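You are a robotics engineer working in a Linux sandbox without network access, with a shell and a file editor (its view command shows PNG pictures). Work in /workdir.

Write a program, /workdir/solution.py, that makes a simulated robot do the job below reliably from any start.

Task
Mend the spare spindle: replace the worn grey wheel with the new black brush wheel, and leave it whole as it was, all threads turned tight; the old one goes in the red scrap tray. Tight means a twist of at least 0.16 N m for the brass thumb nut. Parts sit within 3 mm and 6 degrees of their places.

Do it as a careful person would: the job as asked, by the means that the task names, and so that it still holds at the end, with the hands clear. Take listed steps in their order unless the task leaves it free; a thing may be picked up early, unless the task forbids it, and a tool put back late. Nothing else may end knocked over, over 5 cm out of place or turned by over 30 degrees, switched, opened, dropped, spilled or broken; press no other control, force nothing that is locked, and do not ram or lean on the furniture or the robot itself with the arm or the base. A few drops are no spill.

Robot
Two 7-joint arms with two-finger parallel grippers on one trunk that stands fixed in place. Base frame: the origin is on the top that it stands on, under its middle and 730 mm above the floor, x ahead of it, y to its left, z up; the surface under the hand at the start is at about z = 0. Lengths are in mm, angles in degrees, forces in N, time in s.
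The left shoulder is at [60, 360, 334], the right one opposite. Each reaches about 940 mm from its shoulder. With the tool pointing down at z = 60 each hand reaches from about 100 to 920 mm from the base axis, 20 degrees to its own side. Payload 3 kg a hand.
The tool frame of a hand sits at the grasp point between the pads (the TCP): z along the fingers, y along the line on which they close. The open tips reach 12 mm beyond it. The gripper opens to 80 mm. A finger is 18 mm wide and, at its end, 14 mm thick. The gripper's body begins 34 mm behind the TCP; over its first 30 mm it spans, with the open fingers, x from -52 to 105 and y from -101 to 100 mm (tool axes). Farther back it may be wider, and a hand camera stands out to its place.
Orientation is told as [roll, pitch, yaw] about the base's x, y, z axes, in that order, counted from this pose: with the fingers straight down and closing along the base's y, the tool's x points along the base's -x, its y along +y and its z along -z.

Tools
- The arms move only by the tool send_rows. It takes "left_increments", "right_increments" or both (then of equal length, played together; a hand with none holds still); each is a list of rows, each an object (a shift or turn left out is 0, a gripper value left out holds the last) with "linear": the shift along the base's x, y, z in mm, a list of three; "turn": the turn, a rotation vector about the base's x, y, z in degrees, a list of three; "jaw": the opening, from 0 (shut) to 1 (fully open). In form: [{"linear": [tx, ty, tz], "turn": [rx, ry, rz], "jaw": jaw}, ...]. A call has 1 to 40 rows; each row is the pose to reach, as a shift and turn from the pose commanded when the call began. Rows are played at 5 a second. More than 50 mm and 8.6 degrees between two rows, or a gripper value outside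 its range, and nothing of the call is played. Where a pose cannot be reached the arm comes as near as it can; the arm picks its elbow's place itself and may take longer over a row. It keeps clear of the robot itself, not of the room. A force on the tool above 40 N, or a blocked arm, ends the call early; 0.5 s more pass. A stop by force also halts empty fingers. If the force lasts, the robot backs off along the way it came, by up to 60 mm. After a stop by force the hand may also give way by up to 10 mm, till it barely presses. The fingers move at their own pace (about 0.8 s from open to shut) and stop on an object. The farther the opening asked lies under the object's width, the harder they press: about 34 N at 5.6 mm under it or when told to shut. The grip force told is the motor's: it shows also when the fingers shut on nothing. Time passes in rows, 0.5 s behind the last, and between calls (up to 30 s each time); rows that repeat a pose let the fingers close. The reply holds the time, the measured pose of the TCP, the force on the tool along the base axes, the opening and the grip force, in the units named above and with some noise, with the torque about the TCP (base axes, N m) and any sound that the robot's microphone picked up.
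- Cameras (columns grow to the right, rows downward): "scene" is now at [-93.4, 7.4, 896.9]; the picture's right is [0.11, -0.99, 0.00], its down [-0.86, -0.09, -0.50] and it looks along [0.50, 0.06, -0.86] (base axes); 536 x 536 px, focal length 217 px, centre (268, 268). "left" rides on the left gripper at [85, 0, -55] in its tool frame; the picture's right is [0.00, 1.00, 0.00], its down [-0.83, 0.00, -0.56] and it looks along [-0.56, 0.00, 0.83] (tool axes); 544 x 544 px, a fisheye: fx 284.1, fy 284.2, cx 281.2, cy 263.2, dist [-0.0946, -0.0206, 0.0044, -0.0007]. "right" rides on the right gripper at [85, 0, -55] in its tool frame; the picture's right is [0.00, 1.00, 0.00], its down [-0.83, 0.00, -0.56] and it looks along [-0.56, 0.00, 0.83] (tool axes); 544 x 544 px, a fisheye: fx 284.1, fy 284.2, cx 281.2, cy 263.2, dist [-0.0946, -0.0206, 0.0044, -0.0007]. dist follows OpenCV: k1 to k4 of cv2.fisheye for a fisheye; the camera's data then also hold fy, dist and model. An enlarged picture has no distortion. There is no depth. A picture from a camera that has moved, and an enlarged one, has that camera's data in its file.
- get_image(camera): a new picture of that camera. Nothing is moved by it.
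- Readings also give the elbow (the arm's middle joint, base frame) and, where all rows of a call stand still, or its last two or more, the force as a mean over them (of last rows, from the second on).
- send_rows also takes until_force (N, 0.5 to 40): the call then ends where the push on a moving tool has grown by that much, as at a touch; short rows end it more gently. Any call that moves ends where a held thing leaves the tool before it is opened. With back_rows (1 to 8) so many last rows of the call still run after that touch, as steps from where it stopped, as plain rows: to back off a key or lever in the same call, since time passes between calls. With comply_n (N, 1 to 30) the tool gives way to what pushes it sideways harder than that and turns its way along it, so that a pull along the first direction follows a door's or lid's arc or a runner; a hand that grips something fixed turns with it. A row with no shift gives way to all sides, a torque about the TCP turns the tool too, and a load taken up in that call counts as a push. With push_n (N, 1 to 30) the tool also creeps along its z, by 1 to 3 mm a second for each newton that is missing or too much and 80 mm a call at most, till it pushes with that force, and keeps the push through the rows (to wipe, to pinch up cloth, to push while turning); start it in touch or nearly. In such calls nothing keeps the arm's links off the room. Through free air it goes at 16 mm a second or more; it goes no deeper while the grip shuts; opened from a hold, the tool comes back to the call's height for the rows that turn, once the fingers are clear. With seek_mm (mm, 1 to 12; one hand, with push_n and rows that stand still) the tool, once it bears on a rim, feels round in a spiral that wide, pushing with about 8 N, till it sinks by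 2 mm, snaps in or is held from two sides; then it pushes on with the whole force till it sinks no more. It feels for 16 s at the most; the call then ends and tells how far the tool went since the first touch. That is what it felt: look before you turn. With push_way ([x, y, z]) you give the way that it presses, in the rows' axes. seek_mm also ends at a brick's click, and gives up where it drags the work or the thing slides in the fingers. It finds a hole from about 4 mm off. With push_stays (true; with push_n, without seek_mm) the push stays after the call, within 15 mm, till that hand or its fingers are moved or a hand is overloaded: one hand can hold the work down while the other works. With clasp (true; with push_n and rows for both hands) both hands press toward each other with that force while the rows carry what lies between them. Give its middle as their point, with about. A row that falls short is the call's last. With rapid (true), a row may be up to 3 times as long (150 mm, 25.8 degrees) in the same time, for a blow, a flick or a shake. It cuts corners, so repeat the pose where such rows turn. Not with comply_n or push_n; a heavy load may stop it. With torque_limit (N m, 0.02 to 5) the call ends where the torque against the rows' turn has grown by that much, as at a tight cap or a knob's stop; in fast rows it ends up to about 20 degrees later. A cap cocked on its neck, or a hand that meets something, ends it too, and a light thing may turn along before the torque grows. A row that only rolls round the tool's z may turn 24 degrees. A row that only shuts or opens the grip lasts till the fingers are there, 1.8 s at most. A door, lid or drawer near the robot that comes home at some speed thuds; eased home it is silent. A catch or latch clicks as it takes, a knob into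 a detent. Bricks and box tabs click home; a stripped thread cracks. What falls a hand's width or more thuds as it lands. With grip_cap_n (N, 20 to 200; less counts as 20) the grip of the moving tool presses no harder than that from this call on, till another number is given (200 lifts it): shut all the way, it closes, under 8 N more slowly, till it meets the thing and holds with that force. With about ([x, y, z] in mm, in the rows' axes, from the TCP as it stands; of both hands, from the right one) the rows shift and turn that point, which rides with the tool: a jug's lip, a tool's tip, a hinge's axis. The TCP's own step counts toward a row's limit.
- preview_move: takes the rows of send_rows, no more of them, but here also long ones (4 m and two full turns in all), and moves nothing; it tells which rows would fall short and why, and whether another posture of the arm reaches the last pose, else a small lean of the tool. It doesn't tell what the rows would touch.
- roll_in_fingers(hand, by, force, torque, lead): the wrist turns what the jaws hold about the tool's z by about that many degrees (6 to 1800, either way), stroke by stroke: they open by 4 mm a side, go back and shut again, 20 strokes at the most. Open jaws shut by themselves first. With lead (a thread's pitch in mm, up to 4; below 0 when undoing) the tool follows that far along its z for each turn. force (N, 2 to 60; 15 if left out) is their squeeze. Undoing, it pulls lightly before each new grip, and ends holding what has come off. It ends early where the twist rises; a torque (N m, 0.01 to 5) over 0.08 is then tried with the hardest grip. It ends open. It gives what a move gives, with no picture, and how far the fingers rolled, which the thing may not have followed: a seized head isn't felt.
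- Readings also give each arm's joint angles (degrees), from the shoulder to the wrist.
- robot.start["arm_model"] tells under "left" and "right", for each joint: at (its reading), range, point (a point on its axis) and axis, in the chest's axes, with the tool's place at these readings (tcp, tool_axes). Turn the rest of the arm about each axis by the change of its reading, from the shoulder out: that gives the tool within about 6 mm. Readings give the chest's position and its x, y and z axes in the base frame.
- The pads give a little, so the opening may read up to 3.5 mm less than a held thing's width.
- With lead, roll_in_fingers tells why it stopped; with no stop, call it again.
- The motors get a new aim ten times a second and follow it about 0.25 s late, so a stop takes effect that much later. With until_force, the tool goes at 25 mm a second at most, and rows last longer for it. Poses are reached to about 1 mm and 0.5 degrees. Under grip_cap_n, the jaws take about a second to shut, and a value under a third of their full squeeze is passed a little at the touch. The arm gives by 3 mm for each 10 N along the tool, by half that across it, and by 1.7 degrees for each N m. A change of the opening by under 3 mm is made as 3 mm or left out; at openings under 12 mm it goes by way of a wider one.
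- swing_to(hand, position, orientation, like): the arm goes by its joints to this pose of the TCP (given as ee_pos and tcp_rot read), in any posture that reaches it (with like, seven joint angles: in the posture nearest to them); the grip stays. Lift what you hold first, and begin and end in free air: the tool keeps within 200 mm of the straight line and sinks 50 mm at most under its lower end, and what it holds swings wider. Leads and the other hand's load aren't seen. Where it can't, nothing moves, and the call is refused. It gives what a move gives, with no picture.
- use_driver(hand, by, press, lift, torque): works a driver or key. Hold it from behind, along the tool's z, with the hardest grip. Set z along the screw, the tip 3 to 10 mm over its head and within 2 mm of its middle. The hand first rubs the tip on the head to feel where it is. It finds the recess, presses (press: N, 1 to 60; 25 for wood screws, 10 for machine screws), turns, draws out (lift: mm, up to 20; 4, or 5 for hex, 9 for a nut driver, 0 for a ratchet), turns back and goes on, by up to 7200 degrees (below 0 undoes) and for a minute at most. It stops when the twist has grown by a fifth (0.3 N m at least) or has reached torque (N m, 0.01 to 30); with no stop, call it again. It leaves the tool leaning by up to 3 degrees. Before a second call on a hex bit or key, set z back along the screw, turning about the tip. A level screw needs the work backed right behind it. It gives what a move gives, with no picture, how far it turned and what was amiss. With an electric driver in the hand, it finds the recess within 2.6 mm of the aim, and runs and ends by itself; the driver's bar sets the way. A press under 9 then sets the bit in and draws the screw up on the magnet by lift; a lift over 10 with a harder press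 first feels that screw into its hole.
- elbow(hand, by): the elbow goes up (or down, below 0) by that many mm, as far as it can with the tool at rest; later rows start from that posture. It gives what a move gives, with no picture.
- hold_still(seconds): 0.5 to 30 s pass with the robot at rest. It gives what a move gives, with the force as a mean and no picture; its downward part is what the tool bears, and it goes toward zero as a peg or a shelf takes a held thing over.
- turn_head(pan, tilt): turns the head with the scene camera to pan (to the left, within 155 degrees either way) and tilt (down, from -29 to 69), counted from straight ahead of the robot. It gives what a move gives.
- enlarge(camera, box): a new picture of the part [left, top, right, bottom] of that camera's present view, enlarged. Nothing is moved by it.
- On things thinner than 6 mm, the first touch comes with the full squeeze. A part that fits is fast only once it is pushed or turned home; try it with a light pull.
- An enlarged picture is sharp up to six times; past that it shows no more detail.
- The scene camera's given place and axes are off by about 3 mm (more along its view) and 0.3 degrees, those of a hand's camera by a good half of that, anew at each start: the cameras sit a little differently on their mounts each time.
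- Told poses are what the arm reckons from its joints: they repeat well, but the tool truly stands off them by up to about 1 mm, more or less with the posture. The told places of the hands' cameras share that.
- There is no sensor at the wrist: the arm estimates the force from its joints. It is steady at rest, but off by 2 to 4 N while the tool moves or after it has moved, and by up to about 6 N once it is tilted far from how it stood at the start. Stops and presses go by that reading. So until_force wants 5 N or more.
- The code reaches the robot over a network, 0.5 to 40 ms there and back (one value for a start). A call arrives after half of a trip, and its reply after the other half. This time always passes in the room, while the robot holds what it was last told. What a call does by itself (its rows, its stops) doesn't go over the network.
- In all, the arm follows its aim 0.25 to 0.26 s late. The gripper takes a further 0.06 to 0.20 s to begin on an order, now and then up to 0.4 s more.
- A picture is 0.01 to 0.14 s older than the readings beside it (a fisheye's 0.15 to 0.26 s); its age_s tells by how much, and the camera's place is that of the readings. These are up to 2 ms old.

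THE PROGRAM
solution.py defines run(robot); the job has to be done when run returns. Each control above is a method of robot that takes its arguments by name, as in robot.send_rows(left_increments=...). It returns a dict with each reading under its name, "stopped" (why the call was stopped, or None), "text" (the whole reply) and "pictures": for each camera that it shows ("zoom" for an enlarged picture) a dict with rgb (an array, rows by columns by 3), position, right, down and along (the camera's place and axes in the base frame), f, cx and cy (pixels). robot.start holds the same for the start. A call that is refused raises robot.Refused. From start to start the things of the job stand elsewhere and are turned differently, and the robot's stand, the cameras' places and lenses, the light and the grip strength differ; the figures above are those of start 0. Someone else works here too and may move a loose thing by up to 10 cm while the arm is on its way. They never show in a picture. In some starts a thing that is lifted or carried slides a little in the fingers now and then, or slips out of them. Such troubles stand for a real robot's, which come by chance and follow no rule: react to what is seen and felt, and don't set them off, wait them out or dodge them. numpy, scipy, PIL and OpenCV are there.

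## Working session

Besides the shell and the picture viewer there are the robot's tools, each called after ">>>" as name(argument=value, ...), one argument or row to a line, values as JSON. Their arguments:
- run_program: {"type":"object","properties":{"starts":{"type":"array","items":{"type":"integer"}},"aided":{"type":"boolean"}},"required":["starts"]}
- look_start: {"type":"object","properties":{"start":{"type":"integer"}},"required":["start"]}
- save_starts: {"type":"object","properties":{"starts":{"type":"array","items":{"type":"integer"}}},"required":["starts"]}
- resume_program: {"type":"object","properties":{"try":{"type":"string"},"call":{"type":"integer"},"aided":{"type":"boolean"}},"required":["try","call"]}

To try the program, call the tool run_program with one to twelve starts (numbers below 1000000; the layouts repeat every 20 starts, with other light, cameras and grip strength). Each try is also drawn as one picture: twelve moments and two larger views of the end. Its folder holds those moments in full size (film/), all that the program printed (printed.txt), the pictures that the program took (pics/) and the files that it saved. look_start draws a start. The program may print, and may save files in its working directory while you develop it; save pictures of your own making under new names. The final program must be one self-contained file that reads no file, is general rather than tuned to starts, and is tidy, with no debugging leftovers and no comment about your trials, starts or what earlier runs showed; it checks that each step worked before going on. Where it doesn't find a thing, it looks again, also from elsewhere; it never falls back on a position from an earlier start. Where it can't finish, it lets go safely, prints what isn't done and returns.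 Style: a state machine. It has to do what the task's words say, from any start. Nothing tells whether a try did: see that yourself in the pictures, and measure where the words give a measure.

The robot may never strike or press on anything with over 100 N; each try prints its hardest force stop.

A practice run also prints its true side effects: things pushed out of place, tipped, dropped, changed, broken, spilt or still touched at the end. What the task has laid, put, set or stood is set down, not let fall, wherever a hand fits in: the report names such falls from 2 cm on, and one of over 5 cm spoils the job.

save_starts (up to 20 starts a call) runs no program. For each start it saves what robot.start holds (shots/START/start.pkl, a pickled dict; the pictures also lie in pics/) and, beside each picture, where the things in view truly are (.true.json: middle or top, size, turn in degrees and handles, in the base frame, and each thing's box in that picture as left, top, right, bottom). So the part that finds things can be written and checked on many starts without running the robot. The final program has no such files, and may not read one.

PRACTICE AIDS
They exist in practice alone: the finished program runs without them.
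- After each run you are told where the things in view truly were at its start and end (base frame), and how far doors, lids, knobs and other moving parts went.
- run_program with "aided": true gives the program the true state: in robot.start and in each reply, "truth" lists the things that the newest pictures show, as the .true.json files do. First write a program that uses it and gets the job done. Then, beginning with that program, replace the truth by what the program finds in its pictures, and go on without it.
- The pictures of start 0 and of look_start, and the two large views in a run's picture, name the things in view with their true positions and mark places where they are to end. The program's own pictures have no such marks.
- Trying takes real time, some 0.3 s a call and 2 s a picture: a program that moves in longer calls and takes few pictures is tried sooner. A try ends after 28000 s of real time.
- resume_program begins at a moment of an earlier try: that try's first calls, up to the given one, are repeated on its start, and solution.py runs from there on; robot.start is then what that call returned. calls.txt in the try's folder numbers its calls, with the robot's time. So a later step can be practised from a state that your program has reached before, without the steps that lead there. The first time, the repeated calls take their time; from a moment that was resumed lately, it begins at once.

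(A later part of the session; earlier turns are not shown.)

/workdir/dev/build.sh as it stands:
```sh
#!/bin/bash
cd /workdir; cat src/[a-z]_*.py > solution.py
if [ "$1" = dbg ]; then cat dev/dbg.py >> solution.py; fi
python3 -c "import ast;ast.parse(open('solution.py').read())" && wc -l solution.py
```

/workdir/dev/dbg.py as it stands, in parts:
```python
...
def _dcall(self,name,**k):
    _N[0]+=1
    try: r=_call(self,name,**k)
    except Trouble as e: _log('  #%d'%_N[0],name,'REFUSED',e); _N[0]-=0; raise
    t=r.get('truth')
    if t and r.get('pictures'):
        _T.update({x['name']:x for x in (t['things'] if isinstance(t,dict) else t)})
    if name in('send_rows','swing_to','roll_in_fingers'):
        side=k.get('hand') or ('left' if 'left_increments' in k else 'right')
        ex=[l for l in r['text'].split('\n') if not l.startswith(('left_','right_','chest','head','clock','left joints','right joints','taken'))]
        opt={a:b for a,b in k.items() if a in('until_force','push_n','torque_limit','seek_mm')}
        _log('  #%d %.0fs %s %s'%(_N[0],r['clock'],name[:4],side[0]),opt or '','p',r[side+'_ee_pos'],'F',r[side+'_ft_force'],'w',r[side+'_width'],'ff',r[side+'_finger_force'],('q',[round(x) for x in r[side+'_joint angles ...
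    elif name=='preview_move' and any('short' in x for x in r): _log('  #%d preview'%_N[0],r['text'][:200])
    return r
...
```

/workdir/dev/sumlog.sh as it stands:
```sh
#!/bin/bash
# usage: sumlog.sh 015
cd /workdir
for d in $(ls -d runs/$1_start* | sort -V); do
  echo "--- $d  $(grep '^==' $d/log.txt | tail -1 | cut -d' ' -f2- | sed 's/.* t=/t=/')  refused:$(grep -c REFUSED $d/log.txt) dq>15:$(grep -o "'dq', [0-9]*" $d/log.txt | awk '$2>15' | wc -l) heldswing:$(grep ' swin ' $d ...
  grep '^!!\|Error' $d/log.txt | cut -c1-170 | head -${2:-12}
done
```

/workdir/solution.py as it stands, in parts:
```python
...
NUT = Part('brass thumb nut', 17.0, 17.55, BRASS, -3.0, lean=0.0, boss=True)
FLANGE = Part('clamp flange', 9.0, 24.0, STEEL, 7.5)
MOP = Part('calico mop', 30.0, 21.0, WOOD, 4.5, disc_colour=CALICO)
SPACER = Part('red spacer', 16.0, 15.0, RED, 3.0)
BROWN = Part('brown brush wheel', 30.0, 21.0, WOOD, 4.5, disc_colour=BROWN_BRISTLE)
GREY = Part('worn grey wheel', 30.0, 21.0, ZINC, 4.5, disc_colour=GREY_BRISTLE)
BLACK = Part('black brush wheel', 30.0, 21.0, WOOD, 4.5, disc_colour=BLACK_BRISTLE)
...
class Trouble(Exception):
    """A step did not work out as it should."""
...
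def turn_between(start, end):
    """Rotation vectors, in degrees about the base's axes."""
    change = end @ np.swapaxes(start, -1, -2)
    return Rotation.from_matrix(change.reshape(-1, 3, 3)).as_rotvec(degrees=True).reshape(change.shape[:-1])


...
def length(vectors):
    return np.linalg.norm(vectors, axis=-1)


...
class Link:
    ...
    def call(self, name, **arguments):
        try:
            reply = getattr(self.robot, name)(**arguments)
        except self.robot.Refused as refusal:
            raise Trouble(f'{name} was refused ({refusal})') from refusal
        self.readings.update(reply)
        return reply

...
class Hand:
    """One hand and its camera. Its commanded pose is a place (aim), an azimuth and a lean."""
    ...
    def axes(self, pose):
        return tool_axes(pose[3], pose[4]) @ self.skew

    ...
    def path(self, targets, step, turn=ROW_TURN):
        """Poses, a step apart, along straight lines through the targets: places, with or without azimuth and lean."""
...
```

```bash
cd /workdir; cat > dev/x_slip2.py <<'E'

# ======== forced slips during carries, whole job ========
CHANCE={NUT:0.45,FLANGE:0.45,SPACER:0.45,MOP:0.15,BROWN:0.15,GREY:0.3,BLACK:0.15}; WHEEL_R=100.; MAXN=3
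_travel=Hand.travel; _S=dict(n=0,dice=None,last=None)
def _slipping(self,*targets,jaw=None):
    j=_J[0]; part=self.held
    if part and j.now in('park','scrap','put_on','start_nut') and self.firm and _S['n']<MAXN and _S['last'] is not part:
        if _S['dice'] is None: _S['dice']=np.random.default_rng(int(abs(j.bench.spindle[0]*1e6))%100000)
        dice=_S['dice']; poses=self.path(targets,12.0)
        if length(poses[-1][:2]-self.aim[:2])>80 and len(poses)<=40 and dice.random()<CHANCE[part]:
            r=np.array([length(p[:2]-j.bench.spindle) for p in poses])
            want=dice.uniform(WHEEL_R,WHEEL_R+70) if part.disc_colour else dice.uniform(15,120)
            k=int(np.abs(r-want).argmin())
            if not part.disc_colour or r[k]>WHEEL_R-5:
                poses=poses[k%2:k+3:2]; kk=max(0,len(poses)-3)
                rows=[{'linear':(p[:3]-self.aim).tolist(),'turn':turn_between(self.aim_tool,self.axes(p)).tolist()} for p in poses]; rows[kk]['jaw']=1.0
                try: self.link.call('send_rows',**{self.side+'_increments':rows})
                except Trouble: return _travel(self,*targets,jaw=jaw)
                self.held=None; self.azimuth=poses[-1][3]; self.aim=poses[-1][:3]; self.aim_tool=self.axes(poses[-1]); _S['n']+=1; _S['last']=part
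                raise Trouble('forced slip %s r %.0f'%(part.name,r[k]))
    return _travel(self,*targets,jaw=jaw)
Hand.travel=_slipping
E
dev/build.sh dbg; cat dev/x_slip2.py >> solution.py; cat > dev/sl.sh <<'E'
#!/bin/bash
cd /workdir; dev/sumlog.sh $1 ${2:-30} | grep -v 'TRUTH brass thumb nut .*164.0\] tilt 0' | sed 's/!! //; s/brass thumb //; s/ brush wheel//; s/clamp //; s/calico //; s/red spacer/spacer/; s/worn grey wheel/grey/; s/\.0\b//g; s/ hand \[.*//; s/ bearing -\?[0-9]*//; s/  */ /g; s/ refused:0//; s/ dq>15:[0-9]*//; s/ heldswing:[0-9]*//; s/ 40N:0//; s/ leant:0//' | grep -v '^TRUTH' 
E
chmod +x dev/sl.sh
```

```text
1890 solution.py
```

>>> run_program(
  starts=[220,221,223,225,226,229,232,234,237,238],
  aided=true,
)

```text
start 220: the program ran to its end; ended at 812 s after 587 calls; force stops 0; side effects: none; picture: runs/029_start220/film.png
truly, at the start (base frame, mm): black brush wheel middle [199.0, -290.0, 15.0], turned -84.0 degrees; brown brush wheel middle [185.0, -45.0, 85.0], turned -90.0 degrees; calico mop middle [185.0, -45.0, 131.0], turned -90.0 degrees; clamp flange middle [185.0, -45.0, 151.0], turned -90.0 degrees; brass thumb nut middle [185.0, -45.0, 164.0], turned -90.0 degrees; worn grey wheel middle [185.0, -45.0, 55.0], turned -90.0 degrees; spindle scrap top [275.0, 285.0, 4.0], turned -90.0 degrees; leaflet middle [507.0, -148.0, 133.0], turned -93.0 degrees
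truly, at the end (base frame, mm): black brush wheel middle [185.0, -45.0, 55.0], turned -154.0 degrees; brown brush wheel middle [185.0, -45.0, 85.0], turned -94.0 degrees; calico mop middle [185.0, -45.0, 131.0], turned -73.0 degrees; clamp flange middle [185.0, -45.0, 151.0], turned -77.0 degrees; brass thumb nut middle [185.0, -45.0, 164.0], turned 176.0 degrees; worn grey wheel middle [271.0, 287.0, 19.0], turned -105.0 degrees; spindle scrap top [275.0, 285.0, 4.0], turned -90.0 degrees
park: forced slip brass thumb nut r 114
park: forced slip clamp flange r 58
start_nut: forced slip brass thumb nut r 83
The spindle is mended.

start 221: the program ran to its end; ended at 425 s after 357 calls; force stops 0; side effects: none; picture: runs/029_start221/film.png
truly, at the start (base frame, mm): black brush wheel middle [191.0, -198.0, 15.0], turned -28.0 degrees; brown brush wheel middle [285.0, 5.0, 85.0], turned -90.0 degrees; calico mop middle [285.0, 5.0, 131.0], turned -90.0 degrees; clamp flange middle [285.0, 5.0, 151.0], turned -90.0 degrees; brass thumb nut middle [285.0, 5.0, 164.0], turned -90.0 degrees; worn grey wheel middle [285.0, 5.0, 55.0], turned -90.0 degrees; spindle scrap top [375.0, 335.0, 4.0], turned -90.0 degrees; leaflet middle [567.0, -142.0, 133.0], turned -74.0 degrees; red scrap tray middle [375.0, 335.0, 15.0], turned -90.0 degrees
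truly, at the end (base frame, mm): black brush wheel middle [191.0, -198.0, 15.0], turned -28.0 degrees; brown brush wheel middle [285.0, 5.0, 85.0], turned -90.0 degrees; red spacer middle [285.0, 5.0, 108.0], turned -90.0 degrees; calico mop middle [283.0, -138.0, 15.0], turned 141.0 degrees; clamp flange middle [570.0, 220.0, 5.0], turned 153.0 degrees; brass thumb nut middle [430.0, 149.0, 9.0], turned -178.0 degrees; worn grey wheel middle [285.0, 5.0, 55.0], turned -90.0 degrees; spindle scrap top [375.0, 335.0, 4.0], turned -90.0 degrees
park: forced slip clamp flange r 26
examine: that is not the clamp flange
examine: that is not the clamp flange
examine: that is not the clamp flange
examine: that is not the clamp flange
examine: that is not the clamp flange
park: forced slip calico mop r 105
examine: the calico mop lies upside down
examine: the calico mop lies upside down
Not done: the black brush wheel is not on the spindle; the calico mop is not on the spindle; the clamp flange is not on the spindle; the brass thumb nut is not on the spindle; the worn wheel is not in the tray; the nut is not tight

start 223: the program ran to its end; ended at 928 s after 691 calls; force stops 0; side effects: none; picture: runs/029_start223/film.png
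truly, at the start (base frame, mm): black brush wheel middle [403.0, -383.0, 15.0], turned 179.0 degrees; brown brush wheel middle [285.0, -145.0, 85.0], turned -90.0 degrees; calico mop middle [285.0, -145.0, 131.0], turned -90.0 degrees; clamp flange middle [285.0, -145.0, 151.0], turned -90.0 degrees; brass thumb nut middle [285.0, -145.0, 164.0], turned -90.0 degrees; worn grey wheel middle [285.0, -145.0, 55.0], turned -90.0 degrees; spindle scrap top [375.0, 185.0, 4.0], turned -90.0 degrees; leaflet middle [619.0, -228.0, 133.0], turned -93.0 degrees
truly, at the end (base frame, mm): black brush wheel middle [285.0, -146.0, 55.0], turned 119.0 degrees; brown brush wheel middle [285.0, -145.0, 85.0], turned -88.0 degrees; calico mop middle [285.0, -145.0, 131.0], turned -73.0 degrees; clamp flange middle [285.0, -145.0, 151.0], turned -70.0 degrees; brass thumb nut middle [285.0, -145.0, 164.0], turned -3.0 degrees; worn grey wheel middle [375.0, 188.0, 19.0], turned -94.0 degrees; spindle scrap top [375.0, 185.0, 4.0], turned -90.0 degrees
park: forced slip red spacer r 80
park: forced slip brown brush wheel r 105
scrap: forced slip worn grey wheel r 130
put_on: the brown brush wheel sticks on the shaft
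The spindle is mended.

start 225: the program ran to its end; ended at 681 s after 528 calls; force stops 0; side effects: none; picture: runs/029_start225/film.png
truly, at the start (base frame, mm): black brush wheel middle [246.0, -148.0, 15.0], turned -55.0 degrees; brown brush wheel middle [235.0, 5.0, 85.0], turned -90.0 degrees; calico mop middle [235.0, 5.0, 131.0], turned -90.0 degrees; clamp flange middle [235.0, 5.0, 151.0], turned -90.0 degrees; brass thumb nut middle [235.0, 5.0, 164.0], turned -90.0 degrees; worn grey wheel middle [235.0, 5.0, 55.0], turned -90.0 degrees; spindle scrap top [325.0, 335.0, 4.0], turned -90.0 degrees; leaflet middle [462.0, -204.0, 133.0], turned -82.0 degrees
truly, at the end (base frame, mm): black brush wheel middle [246.0, -148.0, 15.0], turned -55.0 degrees; brown brush wheel middle [536.0, 470.0, 15.0], turned -94.0 degrees; red spacer middle [535.0, 330.0, 8.0], turned -64.0 degrees; calico mop middle [395.0, 154.0, 15.0], turned -102.0 degrees; clamp flange middle [400.0, 8.0, 7.0], turned 68.0 degrees; brass thumb nut middle [531.0, 189.0, 9.0], turned 11.0 degrees; worn grey wheel middle [323.0, 335.0, 19.0], turned -15.0 degrees; spindle scrap top [325.0, 335.0, 4.0], turned -90.0 degrees
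park: forced slip brass thumb nut r 69
park: forced slip clamp flange r 94
park: forced slip calico mop r 165
fetch: no stance reaches the place
fetch: no stance reaches the place
fetch: no stance reaches the place
fetch: no stance reaches the place
fetch: no stance reaches the place
fetch: no stance reaches the place
fetch: no stance reaches the place
fetch: no stance reaches the place
Not done: the black brush wheel is not on the spindle; the brown brush wheel is not on the spindle; the red spacer is not on the spindle; the calico mop is not on the spindle; the clamp flange is not on the spindle; the brass thumb nut is not on the spindle; the nut is not tight

start 226: the program ran to its end; ended at 945 s after 692 calls; force stops 5, the hardest at 40 N; side effects: none; picture: runs/029_start226/film.png
truly, at the start (base frame, mm): black brush wheel middle [307.0, -368.0, 15.0], turned 52.0 degrees; brown brush wheel middle [235.0, -195.0, 85.0], turned -90.0 degrees; calico mop middle [235.0, -195.0, 131.0], turned -90.0 degrees; clamp flange middle [235.0, -195.0, 151.0], turned -90.0 degrees; brass thumb nut middle [235.0, -195.0, 164.0], turned -90.0 degrees; worn grey wheel middle [235.0, -195.0, 55.0], turned -90.0 degrees; spindle scrap top [325.0, 135.0, 4.0], turned -90.0 degrees; leaflet middle [553.0, -374.0, 133.0], turned -90.0 degrees
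truly, at the end (base frame, mm): black brush wheel middle [235.0, -195.0, 55.0], turned 21.0 degrees; brown brush wheel middle [235.0, -195.0, 85.0], turned -90.0 degrees; calico mop middle [235.0, -195.0, 131.0], turned -90.0 degrees; clamp flange middle [235.0, -195.0, 151.0], turned -90.0 degrees; brass thumb nut middle [235.0, -195.0, 164.0], turned 177.0 degrees; worn grey wheel middle [322.0, 137.0, 19.0], turned -90.0 degrees; spindle scrap top [325.0, 137.0, 4.0], turned -91.0 degrees
park: forced slip brass thumb nut r 46
undo_nut: the stroke was stopped
undo_nut: the stroke was stopped
undo_nut: the stroke was stopped
undo_nut: the stroke was stopped
undo_nut: the stroke was stopped
undo_nut: the nut has not come free
park: forced slip red spacer r 24
The spindle is mended.

start 229: the program ran to its end; ended at 740 s after 599 calls; force stops 0; side effects: none; picture: runs/029_start229/film.png
truly, at the start (base frame, mm): black brush wheel middle [205.0, -136.0, 15.0], turned 14.0 degrees; brown brush wheel middle [285.0, 5.0, 85.0], turned -90.0 degrees; calico mop middle [285.0, 5.0, 131.0], turned -90.0 degrees; clamp flange middle [285.0, 5.0, 151.0], turned -90.0 degrees; brass thumb nut middle [285.0, 5.0, 164.0], turned -90.0 degrees; worn grey wheel middle [285.0, 5.0, 55.0], turned -90.0 degrees; spindle scrap top [375.0, 335.0, 4.0], turned -90.0 degrees; leaflet middle [542.0, -195.0, 133.0], turned -96.0 degrees
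truly, at the end (base frame, mm): black brush wheel middle [285.0, 5.0, 55.0], turned 64.0 degrees; brown brush wheel middle [285.0, 4.0, 85.0], turned -96.0 degrees; red spacer middle [285.0, 5.0, 108.0], turned -100.0 degrees; calico mop middle [289.0, 132.0, 15.0], turned 85.0 degrees; clamp flange middle [464.0, 155.0, 5.0], turned -90.0 degrees; brass thumb nut middle [598.0, 105.0, 9.0], turned 6.0 degrees; worn grey wheel middle [375.0, 335.0, 19.0], turned -90.0 degrees; spindle scrap top [375.0, 335.0, 4.0], turned -90.0 degrees
park: forced slip brass thumb nut r 35
park: the brass thumb nut slipped out
scrap: forced slip worn grey wheel r 164
put_on: the calico mop has shifted in the fingers
pick_up: the calico mop slipped out
put_on: the calico mop has shifted in the fingers
park: the calico mop slipped out
examine: that is not the calico mop
examine: the calico mop lies upside down
Not done: the calico mop is not on the spindle; the clamp flange is not on the spindle; the brass thumb nut is not on the spindle; the nut is not tight

start 232: the program ran to its end; ended at 874 s after 651 calls; force stops 0; side effects: none; picture: runs/029_start232/film.png
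truly, at the start (base frame, mm): black brush wheel middle [111.0, -218.0, 15.0], turned 70.0 degrees; brown brush wheel middle [235.0, 5.0, 85.0], turned -90.0 degrees; calico mop middle [235.0, 5.0, 131.0], turned -90.0 degrees; clamp flange middle [235.0, 5.0, 151.0], turned -90.0 degrees; brass thumb nut middle [235.0, 5.0, 164.0], turned -90.0 degrees; worn grey wheel middle [235.0, 5.0, 55.0], turned -90.0 degrees; spindle scrap top [325.0, 335.0, 4.0], turned -90.0 degrees; leaflet middle [510.0, 12.0, 133.0], turned -96.0 degrees
truly, at the end (base frame, mm): black brush wheel middle [235.0, 5.0, 55.0], turned 40.0 degrees; brown brush wheel middle [235.0, 5.0, 85.0], turned -90.0 degrees; red spacer middle [235.0, 5.0, 108.0], turned -34.0 degrees; calico mop middle [235.0, 5.0, 131.0], turned -119.0 degrees; clamp flange middle [235.0, 5.0, 151.0], turned -80.0 degrees; brass thumb nut middle [235.0, 5.0, 164.0], turned 40.0 degrees; worn grey wheel middle [323.0, 335.0, 19.0], turned 53.0 degrees; spindle scrap top [325.0, 335.0, 4.0], turned -90.0 degrees
park: forced slip brass thumb nut r 46
scrap: forced slip worn grey wheel r 120
put_on: forced slip red spacer r 71
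The spindle is mended.

start 234: the program ran to its end; ended at 689 s after 494 calls; force stops 0; side effects: none; picture: runs/029_start234/film.png
truly, at the start (base frame, mm): black brush wheel middle [267.0, -194.0, 15.0], turned -64.0 degrees; brown brush wheel middle [235.0, -45.0, 85.0], turned -90.0 degrees; calico mop middle [235.0, -45.0, 131.0], turned -90.0 degrees; clamp flange middle [235.0, -45.0, 151.0], turned -90.0 degrees; brass thumb nut middle [235.0, -45.0, 164.0], turned -90.0 degrees; worn grey wheel middle [235.0, -45.0, 55.0], turned -90.0 degrees; spindle scrap top [325.0, 285.0, 4.0], turned -90.0 degrees; leaflet middle [486.0, -74.0, 133.0], turned -88.0 degrees; red scrap tray middle [325.0, 285.0, 15.0], turned -90.0 degrees
truly, at the end (base frame, mm): black brush wheel middle [235.0, -45.0, 55.0], turned 7.0 degrees; brown brush wheel middle [236.0, -45.0, 85.0], turned -90.0 degrees; calico mop middle [235.0, -45.0, 131.0], turned -80.0 degrees; clamp flange middle [235.0, -45.0, 151.0], turned -100.0 degrees; brass thumb nut middle [353.0, 51.0, 9.0], turned 124.0 degrees; worn grey wheel middle [322.0, 284.0, 19.0], turned -105.0 degrees; spindle scrap top [325.0, 285.0, 4.0], turned -90.0 degrees
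put_on: forced slip red spacer r 93
start_nut: forced slip brass thumb nut r 70
park: no free place for the brass thumb nut is in reach
park: no free place for the brass thumb nut is in reach
park: no free place for the brass thumb nut is in reach
park: no free place for the brass thumb nut is in reach
park: no free place for the brass thumb nut is in reach
park: no free place for the brass thumb nut is in reach
park: no free place for the brass thumb nut is in reach
park: no free place for the brass thumb nut is in reach
finish: no free place for the brass thumb nut is in reach
Not done: the brass thumb nut is not on the spindle; the nut is not tight

start 237: the program ran to its end; ended at 737 s after 524 calls; force stops 0; side effects: none; picture: runs/029_start237/film.png
truly, at the start (base frame, mm): black brush wheel middle [337.0, -343.0, 15.0], turned 106.0 degrees; brown brush wheel middle [235.0, -195.0, 85.0], turned -90.0 degrees; calico mop middle [235.0, -195.0, 131.0], turned -90.0 degrees; clamp flange middle [235.0, -195.0, 151.0], turned -90.0 degrees; brass thumb nut middle [235.0, -195.0, 164.0], turned -90.0 degrees; worn grey wheel middle [235.0, -195.0, 55.0], turned -90.0 degrees; spindle scrap top [325.0, 135.0, 4.0], turned -90.0 degrees; leaflet middle [523.0, -200.0, 133.0], turned -92.0 degrees
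truly, at the end (base frame, mm): black brush wheel middle [235.0, -195.0, 55.0], turned -174.0 degrees; brown brush wheel middle [234.0, -195.0, 85.0], turned -124.0 degrees; calico mop middle [236.0, -195.0, 131.0], turned -79.0 degrees; clamp flange middle [235.0, -195.0, 151.0], turned -90.0 degrees; brass thumb nut middle [235.0, -195.0, 164.0], turned 113.0 degrees; worn grey wheel middle [320.0, 135.0, 19.0], turned -90.0 degrees; spindle scrap top [325.0, 135.0, 4.0], turned -90.0 degrees
put_on: forced slip brown brush wheel r 145
The spindle is mended.

start 238: the program ran to its end; ended at 1143 s after 854 calls; force stops 0; side effects: none; picture: runs/029_start238/film.png
truly, at the start (base frame, mm): black brush wheel middle [280.0, -274.0, 15.0], turned -180.0 degrees; brown brush wheel middle [235.0, -45.0, 85.0], turned -90.0 degrees; calico mop middle [235.0, -45.0, 131.0], turned -90.0 degrees; clamp flange middle [235.0, -45.0, 151.0], turned -90.0 degrees; brass thumb nut middle [235.0, -45.0, 164.0], turned -90.0 degrees; worn grey wheel middle [235.0, -45.0, 55.0], turned -90.0 degrees; spindle scrap top [325.0, 285.0, 4.0], turned -90.0 degrees; leaflet middle [502.0, -202.0, 133.0], turned -93.0 degrees
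truly, at the end (base frame, mm): black brush wheel middle [236.0, -45.0, 55.0], turned 139.0 degrees; brown brush wheel middle [236.0, -45.0, 85.0], turned -90.0 degrees; red spacer middle [235.0, -46.0, 108.0], turned 126.0 degrees; calico mop middle [236.0, -45.0, 131.0], turned -90.0 degrees; clamp flange middle [236.0, -45.0, 151.0], turned -90.0 degrees; brass thumb nut middle [235.0, -45.0, 164.0], turned -60.0 degrees; worn grey wheel middle [327.0, 287.0, 19.0], turned -151.0 degrees; spindle scrap top [325.0, 285.0, 4.0], turned -90.0 degrees
park: forced slip red spacer r 68
examine: that is not the red spacer
scrap: forced slip worn grey wheel r 106
put_on: forced slip red spacer r 86
search: the red spacer is not seen
The spindle is mended.
```

```bash
cd /workdir; dev/sl.sh 029 40 | grep -v 'forced slip\|mended'
```

```text
--- runs/029_start220 t=805 call 581 refused:2
fit_pose #111 nut 1.30 [278.9 -2. 8.1] tilt 1 true ([279, -1, 9], 0)
fit_pose #147 nut 1.22 [501. 204.7 7.7] tilt 2 true ([500, 205, 9], 0)
fit_pose #182 flange 1.16 [335.9 58.8 4. ] tilt 1 true ([336, 59, 5], 180)
fit_pose #456 nut 1.29 [271. 22.4 7.8] tilt 2 true ([271, 23, 9], 0)
fit_pose #494 nut 1.30 [290.9 64.9 7.9] tilt 1 true ([291, 66, 9], 0)
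--- runs/029_start221 t=417 call 352
fit_pose #137 flange 0.30 [419.1 -4.9 23.9] tilt 80 true ([505, 116, 5], 0)
examine: that is not the flange
fit_pose #159 flange 0.45 [445.2 -55.9 15.5] tilt 84 true ([505, 116, 5], 0)
examine: that is not the flange
fit_pose #188 flange 0.51 [449.6 -66.9 29.3] tilt 91 true ([505, 116, 5], 0)
examine: that is not the flange
fit_pose #210 flange 0.22 [ 457.2 -137.3 22.8] tilt 65 true ([505, 116, 5], 0)
examine: that is not the flange
fit_pose #232 flange 0.25 [ 499.6 -155.2 22.6] tilt 90 true ([505, 116, 5], 0)
examine: that is not the flange
fit_pose #261 flange 1.21 [503.5 115.7 5.7] tilt 1 true ([505, 116, 5], 0)
fit_pose #299 flange 1.18 [570.5 220.1 4.6] tilt 3 true ([570, 220, 5], 0)
fit_pose #333 mop 1.43 [ 282.6 -137.9 13.6] tilt 180 true ([283, -138, 15], 180)
examine: the mop lies upside down
fit_pose #352 mop 1.45 [ 282.6 -138. 14.1] tilt 179 true ([283, -138, 15], 180)
examine: the mop lies upside down
Not done: the black is not on the spindle; the mop is not on the spindle; the flange is not on the spindle; the nut is not on the 
--- runs/029_start223 t=924 call 686
fit_pose #167 spacer 1.30 [288.6 -64.1 12.6] tilt 25 true ([289, -64, 14], 155)
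fit_pose #209 spacer 1.38 [323.8 41.2 7.1] tilt 1 true ([289, -64, 14], 155)
fit_pose #243 brown 0.75 [262.7 -77.5 48.1] tilt 51 true ([285, -145, 85], 0)
fit_pose #283 brown 1.15 [218.4 109.7 11.2] tilt 3 true ([285, -145, 85], 0)
fit_pose #318 grey 0.67 [311.6 -39.9 20.8] tilt 11 true ([285, -145, 55], 0)
fit_pose #353 grey 0.69 [569.7 282.6 11.7] tilt 4 true ([285, -145, 55], 0)
put_on: the brown sticks on the shaft
fit_pose #482 brown 1.22 [ 325.7 -415.4 14.8] tilt 4 true ([220, 110, 15], 0)
--- runs/029_start225 t=674 call 523 refused:1
fit_pose #115 nut 1.53 [400.2 76.2 13. ] tilt 179 true ([401, 76, 9], 180)
fit_pose #155 nut 0.93 [528.5 182.9 18.5] tilt 91 true ([528, 183, 18], 90)
fit_pose #198 nut 1.25 [532.3 188.4 8.7] tilt 3 true ([531, 189, 9], 0)
fit_pose #234 flange 0.89 [398. 7.3 13.4] tilt 5 true ([400, 8, 7], 175)
fit_pose #269 mop 1.44 [335.9 114.4 14.9] tilt 2 true ([336, 114, 15], 0)
fit_pose #306 mop 1.44 [395.4 154.5 14.5] tilt 1 true ([395, 154, 15], 0)
fit_pose #383 flange 0.94 [400.8 9. 6.7] tilt 8 true ([400, 8, 7], 175)
fetch: no stance reaches the place
fit_pose #403 flange 0.92 [398.1 7.4 13.2] tilt 5 true ([400, 8, 7], 175)
fetch: no stance reaches the place
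fit_pose #423 flange 0.93 [400.7 9.2 6.8] tilt 6 true ([400, 8, 7], 175)
fetch: no stance reaches the place
fit_pose #443 flange 0.90 [398.1 7.5 13.3] tilt 5 true ([400, 8, 7], 175)
fetch: no stance reaches the place
fit_pose #463 flange 0.94 [400.9 9. 6.9] tilt 6 true ([400, 8, 7], 175)
fetch: no stance reaches the place
fit_pose #483 flange 0.91 [398. 7.4 13.5] tilt 5 true ([400, 8, 7], 175)
fetch: no stance reaches the place
fit_pose #503 flange 0.92 [401. 8.9 6.3] tilt 6 true ([400, 8, 7], 175)
fetch: no stance reaches the place
fit_pose #523 flange 0.90 [398.1 7.4 13.1] tilt 5 true ([400, 8, 7], 175)
fetch: no stance reaches the place
Not done: the black is not on the spindle; the brown brush wheel is not on the spindle; the spacer is not on the spindle; the mop is not on the 
--- runs/029_start226 t=941 call 687 40N:5
fit_pose #119 nut 1.20 [ 234.7 -195. 174.4] tilt 2 true ([235, -195, 174], 0)
undo_nut: the stroke was stopped
undo_nut: the stroke was stopped
undo_nut: the stroke was stopped
undo_nut: the stroke was stopped
undo_nut: the stroke was stopped
undo_nut: the nut has not come free
fit_pose #373 spacer 0.98 [272.4 -0.3 15.3] tilt 90 true ([273, 0, 15], 90)
fit_pose #416 spacer 1.41 [525.9 209.6 8.7] tilt 1 true ([526, 210, 8], 0)
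--- runs/029_start229 t=731 call 594
fit_pose #118 nut 0.92 [295.5 13.3 166.9] tilt 39 true ([296, 13, 169], 38)
park: the nut slipped out
fit_pose #159 nut 1.06 [599.3 103.8 6. ] tilt 1 true ([598, 105, 9], 0)
fit_pose #267 grey 0.71 [320.9 146.8 15.5] tilt 5 true ([320, 148, 15], 0)
fit_pose #304 grey 0.71 [361.1 154.5 16.2] tilt 4 true ([360, 156, 15], 0)
put_on: the mop has shifted in the fingers
fit_pose #473 mop 1.50 [ 150.3 -124.5 15.6] tilt 1 true ([150, -124, 15], 0)
pick_up: the mop slipped out
fit_pose #514 mop 1.44 [ 150.1 -123.8 16. ] tilt 2 true ([149, -123, 15], 0)
put_on: the mop has shifted in the fingers
park: the mop slipped out
fit_pose #565 mop 0.11 [301.3 -91.6 31.8] tilt 105 true ([289, 132, 15], 180)
examine: that is not the mop
fit_pose #594 mop 1.35 [289.7 132. 12.9] tilt 178 true ([289, 132, 15], 180)
examine: the mop lies upside down
Not done: the mop is not on the spindle; the flange is not on the spindle; the nut is not on the spindle; the nut is not tight
--- runs/029_start232 t=866 call 645
fit_pose #119 nut 1.27 [ 268.9 -121.8 8.6] tilt 0 true ([268, -122, 9], 0)
fit_pose #225 grey 0.70 [255.5 100.1 20.6] tilt 14 true ([254, 102, 23], 10)
fit_pose #267 grey 0.78 [ 501.1 -370.2 15.1] tilt 4 true ([500, -369, 15], 0)
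fit_pose #409 spacer 1.18 [250.1 -82.2 8. ] tilt 0 true ([249, -82, 8], 0)
fit_pose #445 spacer 1.36 [ 321.4 -337.7 8. ] tilt 1 true ([320, -338, 8], 0)
--- runs/029_start234 t=647 call 486 refused:1
fit_pose #299 spacer 1.42 [ 248.2 -156.9 8.5] tilt 1 true ([248, -156, 8], 0)
fit_pose #335 spacer 1.42 [ 255. -175.7 8.8] tilt 1 true ([255, -175, 8], 0)
fit_pose #473 nut 1.31 [352.7 50.8 9.4] tilt 2 true ([353, 51, 9], 0)
park: no free place for the nut is in reach
park: no free place for the nut is in reach
park: no free place for the nut is in reach
park: no free place for the nut is in reach
park: no free place for the nut is in reach
park: no free place for the nut is in reach
park: no free place for the nut is in reach
park: no free place for the nut is in reach
finish: no free place for the nut is in reach
Not done: the nut is not on the spindle; the nut is not tight
--- runs/029_start237 t=732 call 519
fit_pose #286 brown 1.15 [355.2 -65.3 14.4] tilt 2 true ([355, -66, 15], 0)
fit_pose #321 brown 1.26 [499.2 135. 14.9] tilt 2 true ([500, 135, 15], 0)
--- runs/029_start238 t=1136 call 848
fit_pose #178 spacer 0.01 [206.8 40.5 27.8] tilt 74 true ([215, -5, 96], 0)
examine: that is not the spacer
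fit_pose #277 spacer 1.18 [214.7 -4.7 96.2] tilt 1 true ([215, -5, 96], 0)
fit_pose #315 spacer 1.38 [181. 101. 8.] tilt 1 true ([181, 102, 8], 0)
fit_pose #368 grey 0.59 [252.3 53.2 22.1] tilt 14 true ([251, 54, 23], 10)
fit_pose #408 grey 0.64 [ 431.5 -526.2 12.9] tilt 1 true ([431, -526, 15], 0)
search: the spacer is not seen
fit_pose #637 spacer 1.10 [207. 44.4 7.6] tilt 2 true ([207, 44, 8], 0)
fit_pose #674 spacer 1.33 [145.1 139.2 7. ] tilt 1 true ([145, 140, 8], 0)
```

```bash
cd /workdir; f(){ cut -c1-${1:-190} | sed 's/; the commanded pose.*//; s/until_force/uf/'; }; echo 226; awk '/fit_pose #119/{p=1} p' runs/029_start226/log.txt | head -32 | f 230; echo ...; grep -n 'undo_nut\|gauge_top.*nut' runs/029_start226/log.txt | sed -n 8,40p | f 120
```

```text
226
!! fit_pose #119 brass thumb nut 1.20 [ 234.7 -195.   174.4] tilt 2 bearing -148 true ([235.0, -195.0, 174.0], 0)
== undo_nut brass thumb nut t=165 call 119
  #121 170s send l  p [316.3, -154.2, 340.6] F [-1.4, -0.2, -1.0] w 80.2 ff 0.1  
  #122 176s swin l  p [228.4, -190.5, 340.0] F [-0.4, -1.4, -0.3] w 80.2 ff 0.0 ('q', [62, 5, 12, 112, -1, 64, -196], 'dq', 12) 
  #124 177s send l  p [228.2, -190.4, 219.7] F [0.3, 0.1, 0.1] w 80.2 ff 0.1  
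    gauge_top #126 brass thumb nut 0.92 [ 235.2 -194.8  181.7] err [ 0.2  0.2 -0.3] tilt 0 0.1s
  #127 180s send l  p [234.4, -195.4, 197.9] F [-0.5, -0.7, 0.1] w 52.1 ff 0.0  
  #128 181s send l {'uf': 10.0} p [234.9, -195.2, 178.0] F [-0.3, -0.4, 2.1] w 52.1 ff 0.0  
  #129 182s send l  p [234.8, -195.3, 178.4] F [-0.2, 0.5, 1.3] w 35.7 ff 33.9  
  #130 184s send l  p [235.3, -194.4, 179.6] F [-0.2, 0.7, 0.7] w 35.3 ff 33.9  stops so far: 1, the hardest at 40 N | stopped in row 8 (left hand): the force on the tool passed its limit at 40 N (the readings are from after the s
!! undo_nut: the stroke was stopped
== recover brass thumb nut t=184 call 130
  #131 185s send l  p [235.3, -194.4, 179.6] F [0.4, 0.1, 0.5] w 51.3 ff 0.0  
  #132 187s send l {'uf': 14.0} p [234.9, -194.8, 209.8] F [-0.8, -0.4, -0.3] w 51.3 ff 0.1  
  #133 188s send l  p [234.6, -194.2, 219.6] F [-0.8, -1.3, -0.5] w 51.3 ff 0.1  
!! TRUTH brass thumb nut [235.0, -195.0, 174.0] tilt 0 [165.0, 182.0] hand [ 234.6 -194.2  219.6]
== undo_nut brass thumb nut t=188 call 134
  #136 189s send l  p [235.4, -194.2, 340.1] F [-1.0, 0.2, -0.2] w 51.3 ff 0.0  
  #137 192s swin l  p [410.6, -49.6, 500.1] F [0.3, -1.6, 0.9] w 51.3 ff 0.1 ('q', [72, -16, -16, 118, -22, 60, -130], 'dq', 3) 
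  #138 194s swin l  p [227.8, -190.4, 339.9] F [0.0, -0.4, 0.1] w 51.3 ff 0.0 ('q', [76, 4, -3, 112, 0, 64, -197], 'dq', 3) 
  #140 195s send l  p [228.1, -190.8, 219.4] F [-1.4, -1.4, 0.3] w 80.2 ff 0.1  
    gauge_top #142 brass thumb nut 0.89 [ 234.9 -195.   182. ] err [-0.1 -0.   0. ] tilt 0 0.1s
  #143 197s send l  p [235.1, -195.4, 198.6] F [-0.3, -0.8, 1.3] w 52.1 ff 0.1  
  #144 198s send l {'uf': 10.0} p [234.6, -195.2, 179.0] F [0.8, -0.9, 0.4] w 52.1 ff 0.1  
  #145 200s send l  p [234.6, -195.2, 179.1] F [1.1, -0.9, 0.5] w 35.3 ff 33.9  
  #146 202s send l  p [235.0, -194.7, 179.7] F [-0.8, 0.2, 1.1] w 35.7 ff 33.6  
  #147 204s send l {'uf': 6.0} p [235.0, -194.7, 179.7] F [-1.5, 0.1, 1.1] w 35.3 ff 33.7  stops so far: 1, the hardest at 40 N | stopped in row 3 (left hand): the force on the tool changed by as much as was asked; the co
  #148 204s send l  p [235.0, -194.7, 179.7] F [-1.2, -0.1, 1.0] w 35.3 ff 33.6  
  #149 206s send l  p [235.0, -194.7, 179.6] F [-1.3, 0.1, 1.2] w 52.4 ff 0.0  
  #150 208s send l  p [234.5, -194.8, 179.9] F [-1.0, 0.1, -0.2] w 52.4 ff 0.0  
  #151 210s send l  p [234.7, -194.8, 180.0] F [-0.3, 0.0, -0.4] w 35.3 ff 34.4  
  #152 213s send l  p [234.7, -194.8, 181.0] F [0.8, 0.4, 0.7] w 35.7 ff 34.6  
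...
34:    gauge_top #52 brass thumb nut 0.91 [ 235.1 -195.   172.1] err [ 0.1  0.  -0.9] tilt 0 0.1s
96:== undo_nut brass thumb nut t=165 call 119
100:    gauge_top #126 brass thumb nut 0.92 [ 235.2 -194.8  181.7] err [ 0.2  0.2 -0.3] tilt 0 0.1s
105:!! undo_nut: the stroke was stopped
111:== undo_nut brass thumb nut t=188 call 134
116:    gauge_top #142 brass thumb nut 0.89 [ 234.9 -195.   182. ] err [-0.1 -0.   0. ] tilt 0 0.1s
139:!! undo_nut: the stroke was stopped
145:== undo_nut brass thumb nut t=235 call 168
150:    gauge_top #176 brass thumb nut 0.89 [ 235.1 -194.6  181.6] err [ 0.1  0.4 -0.4] tilt 0 0.1s
155:!! undo_nut: the stroke was stopped
161:== undo_nut brass thumb nut t=253 call 184
166:    gauge_top #192 brass thumb nut 0.91 [ 235.1 -195.   182.1] err [ 0.1 -0.   0.1] tilt 0 0.1s
183:!! undo_nut: the stroke was stopped
189:== undo_nut brass thumb nut t=292 call 212
194:    gauge_top #220 brass thumb nut 0.89 [ 234.8 -194.8  182. ] err [-0.2  0.2  0. ] tilt 0 0.1s
199:!! undo_nut: the stroke was stopped
205:== undo_nut brass thumb nut t=312 call 228
210:    gauge_top #236 brass thumb nut 0.91 [ 235.  -194.9  181.9] err [-0.   0.1 -0.1] tilt 0 0.1s
237:!! undo_nut: the nut has not come free
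243:== undo_nut brass thumb nut t=370 call 266
247:    gauge_top #273 brass thumb nut 0.91 [ 235.  -195.   181.8] err [-0.  -0.  -0.2] tilt 0 0.1s
532:    gauge_top #613 brass thumb nut 0.93 [359.7 -75.3  16.6] err [-0.3 -0.3 -0.4] tilt 0 0.1s
541:    gauge_top #623 brass thumb nut 0.96 [ 234.6 -195.3  223.4] err [-0.4 -0.3  0.4] tilt 0 0.1s
552:    gauge_top #636 brass thumb nut 0.91 [ 235.2 -195.   180.5] err [ 0.2 -0.  -0.5] tilt 0 0.1s
592:    gauge_top #678 brass thumb nut 0.92 [ 235.2 -195.1  172.2] err [ 0.2 -0.1 -0.8] tilt 0 0.1s
```

```bash
cd /workdir; f(){ cut -c1-${1:-190} | sed 's/; the commanded pose.*//; s/until_force/uf/'; }; echo 229; grep -B7 -A12 'mop has shifted' runs/029_start229/log.txt | f 170; echo 234;  awk '/fit_pose #473/{p=1} p' runs/029_start234/log.txt | head -16 | f 200
```

```text
229
  #439 567s send l {'uf': 6.0} p [571.2, 260.5, 34.5] F [-0.1, 0.9, -0.4] w 80.1 ff 0.1  
  #440 569s send l  p [571.2, 260.5, 34.7] F [0.0, 0.9, -0.4] w 40.5 ff 32.1  
  #441 570s send l {'uf': 14.0} p [570.8, 261.1, 59.2] F [0.1, 0.8, -2.7] w 40.5 ff 31.9  
  #442 572s send l  p [571.5, 260.7, 219.9] F [-0.3, 0.9, -2.8] w 40.1 ff 31.0  
== put_on calico mop t=572 call 442
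  #444 576s send l  p [288.3, 4.8, 219.7] F [1.4, 0.9, -1.3] w 39.4 ff 29.2  
    gauge_top #446 calico mop 0.88 [285.6   4.9 209.7] err [ 0.6 -0.1 -1.3] tilt 2 0.1s
!! put_on: the calico mop has shifted in the fingers
== recover calico mop t=577 call 446
== park calico mop t=577 call 446
  #448 579s send l  p [288.6, 5.4, 340.0] F [1.7, 1.1, -1.3] w 39.4 ff 28.4  
  #449 581s swin l  p [173.6, -70.9, 339.8] F [2.6, -0.6, 0.4] w 39.4 ff 28.6 ('q', [22, 15, 47, 106, 14, 107, 32], 'dq', 1) 
  #451 582s send l  p [173.4, -70.7, 220.4] F [2.4, -1.4, 1.0] w 39.4 ff 28.8  
  #452 584s send l  p [152.7, -126.8, 124.1] F [1.6, -0.3, 1.2] w 39.4 ff 28.8  
  #453 585s send l  p [152.0, -126.8, 90.0] F [2.6, 0.4, 2.5] w 39.4 ff 28.7  
  #454 588s send l {'uf': 8.0} p [152.7, -126.4, 40.7] F [2.2, -1.0, 1.6] w 39.6 ff 29.4  stopped in row 13 (left hand): the force on the tool changed by as much
  #455 589s send l  p [152.7, -126.4, 40.6] F [1.9, -1.2, 1.2] w 79.6 ff 0.0  
  #456 591s send l  p [172.9, -70.2, 219.7] F [1.9, -1.3, 0.3] w 79.6 ff 0.0  
== examine calico mop t=591 call 456
  #458 592s send l  p [173.9, -70.6, 340.2] F [1.2, -0.5, -0.8] w 79.6 ff 0.1  
--
  #527 668s send l {'uf': 6.0} p [152.2, -125.2, 34.2] F [2.3, -0.9, 2.0] w 80.1 ff 0.2  
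  #528 669s send l  p [152.2, -125.3, 34.3] F [2.7, -0.5, 1.8] w 40.0 ff 31.8  
  #529 671s send l {'uf': 14.0} p [152.3, -124.6, 59.8] F [1.9, -1.0, -0.6] w 40.0 ff 31.6  
  #530 673s send l  p [233.0, -68.9, 219.6] F [0.6, -1.2, -0.1] w 39.4 ff 30.2  
== put_on calico mop t=673 call 530
  #532 675s send l  p [289.1, 4.7, 220.1] F [0.3, -0.4, -0.5] w 39.4 ff 29.5  
    gauge_top #534 calico mop 0.88 [285.6   4.4 208.6] err [-0.4 -0.6 -1.4] tilt 3 0.1s
!! put_on: the calico mop has shifted in the fingers
== recover calico mop t=676 call 534
== park calico mop t=676 call 534
  #536 678s send l  p [288.6, 5.3, 333.9] F [2.2, -0.6, -1.2] w 0.0 ff 24.1  stopped in row 5 (left hand): the held thing left the tool
!! park: the calico mop slipped out
== recover calico mop t=678 call 536
  #537 678s send l  p [288.5, 5.3, 333.9] F [1.4, -0.5, -0.4] w 16.0 ff 0.1  
!! TRUTH calico mop [289.0, 132.0, 15.0] tilt 180 [0.0, 30.0] hand [288.5   5.3 333.9]
== search calico mop t=678 call 538
  #541 682s send l  p [288.6, 5.4, 339.8] F [2.0, -0.6, -2.1] w 16.0 ff 0.0  
  #542 683s swin l  p [288.6, 4.3, 340.3] F [2.0, 2.0, -0.8] w 16.0 ff 0.1 ('q', [34, -1, 8, 121, 30, 98, 36], 'dq', 10) 
  #544 684s send l  p [288.5, 4.4, 220.4] F [1.9, 0.3, -0.6] w 80.1 ff 0.1  
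    spot_part #546 calico mop 0.16 [269.8  34.4 134. ] err [-19.2 -97.6 104. ] tilt 180 0.1s
234
!! fit_pose #473 brass thumb nut 1.31 [352.7  50.8   9.4] tilt 2 bearing -26 true ([353.0, 51.0, 9.0], 0)
== fetch brass thumb nut t=624 call 473
  #475 629s send l  p [355.7, 128.3, 340.0] F [-2.0, 0.8, -1.4] w 79.8 ff 0.1  
  #476 632s swin l  p [309.7, 360.4, 693.0] F [-1.5, 2.2, 0.3] w 79.8 ff 0.0 ('q', [1, -48, 0, 108, 0, 105, 0], 'dq', 1) 
  #477 635s swin r  p [352.9, 51.4, 340.0] F [1.6, -0.1, 0.2] w 80.0 ff 0.1 ('q', [54, -8, 1, 126, 0, 61, 64], 'dq', 1) 
  #479 636s send r  p [352.6, 50.5, 220.2] F [0.3, 0.8, 0.6] w 80.0 ff 0.0  
  #480 637s send r  p [352.6, 51.5, 73.6] F [-0.3, -2.3, 0.3] w 45.0 ff 0.1  
  #481 638s send r  p [352.8, 50.9, 58.2] F [0.7, -0.8, 1.5] w 45.0 ff 0.1  
  #482 640s send r {'uf': 8.0} p [353.1, 51.0, 17.4] F [0.4, 0.0, 2.4] w 45.0 ff 0.0  
  #483 642s send r {'uf': 6.0} p [352.8, 51.0, 13.1] F [0.5, -0.5, 2.5] w 45.0 ff 0.0  
  #484 643s send r  p [352.8, 51.0, 13.1] F [0.5, -0.6, 2.7] w 34.6 ff 30.3  
  #485 645s send r {'uf': 14.0} p [352.5, 50.4, 38.8] F [-0.1, 0.9, -2.4] w 34.6 ff 29.7  
  #486 647s send r  p [352.6, 50.2, 219.8] F [0.4, -0.3, -2.1] w 34.6 ff 30.0  
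== park brass thumb nut t=647 call 486
!! park: no free place for the brass thumb nut is in reach
== recover brass thumb nut t=647 call 486
```

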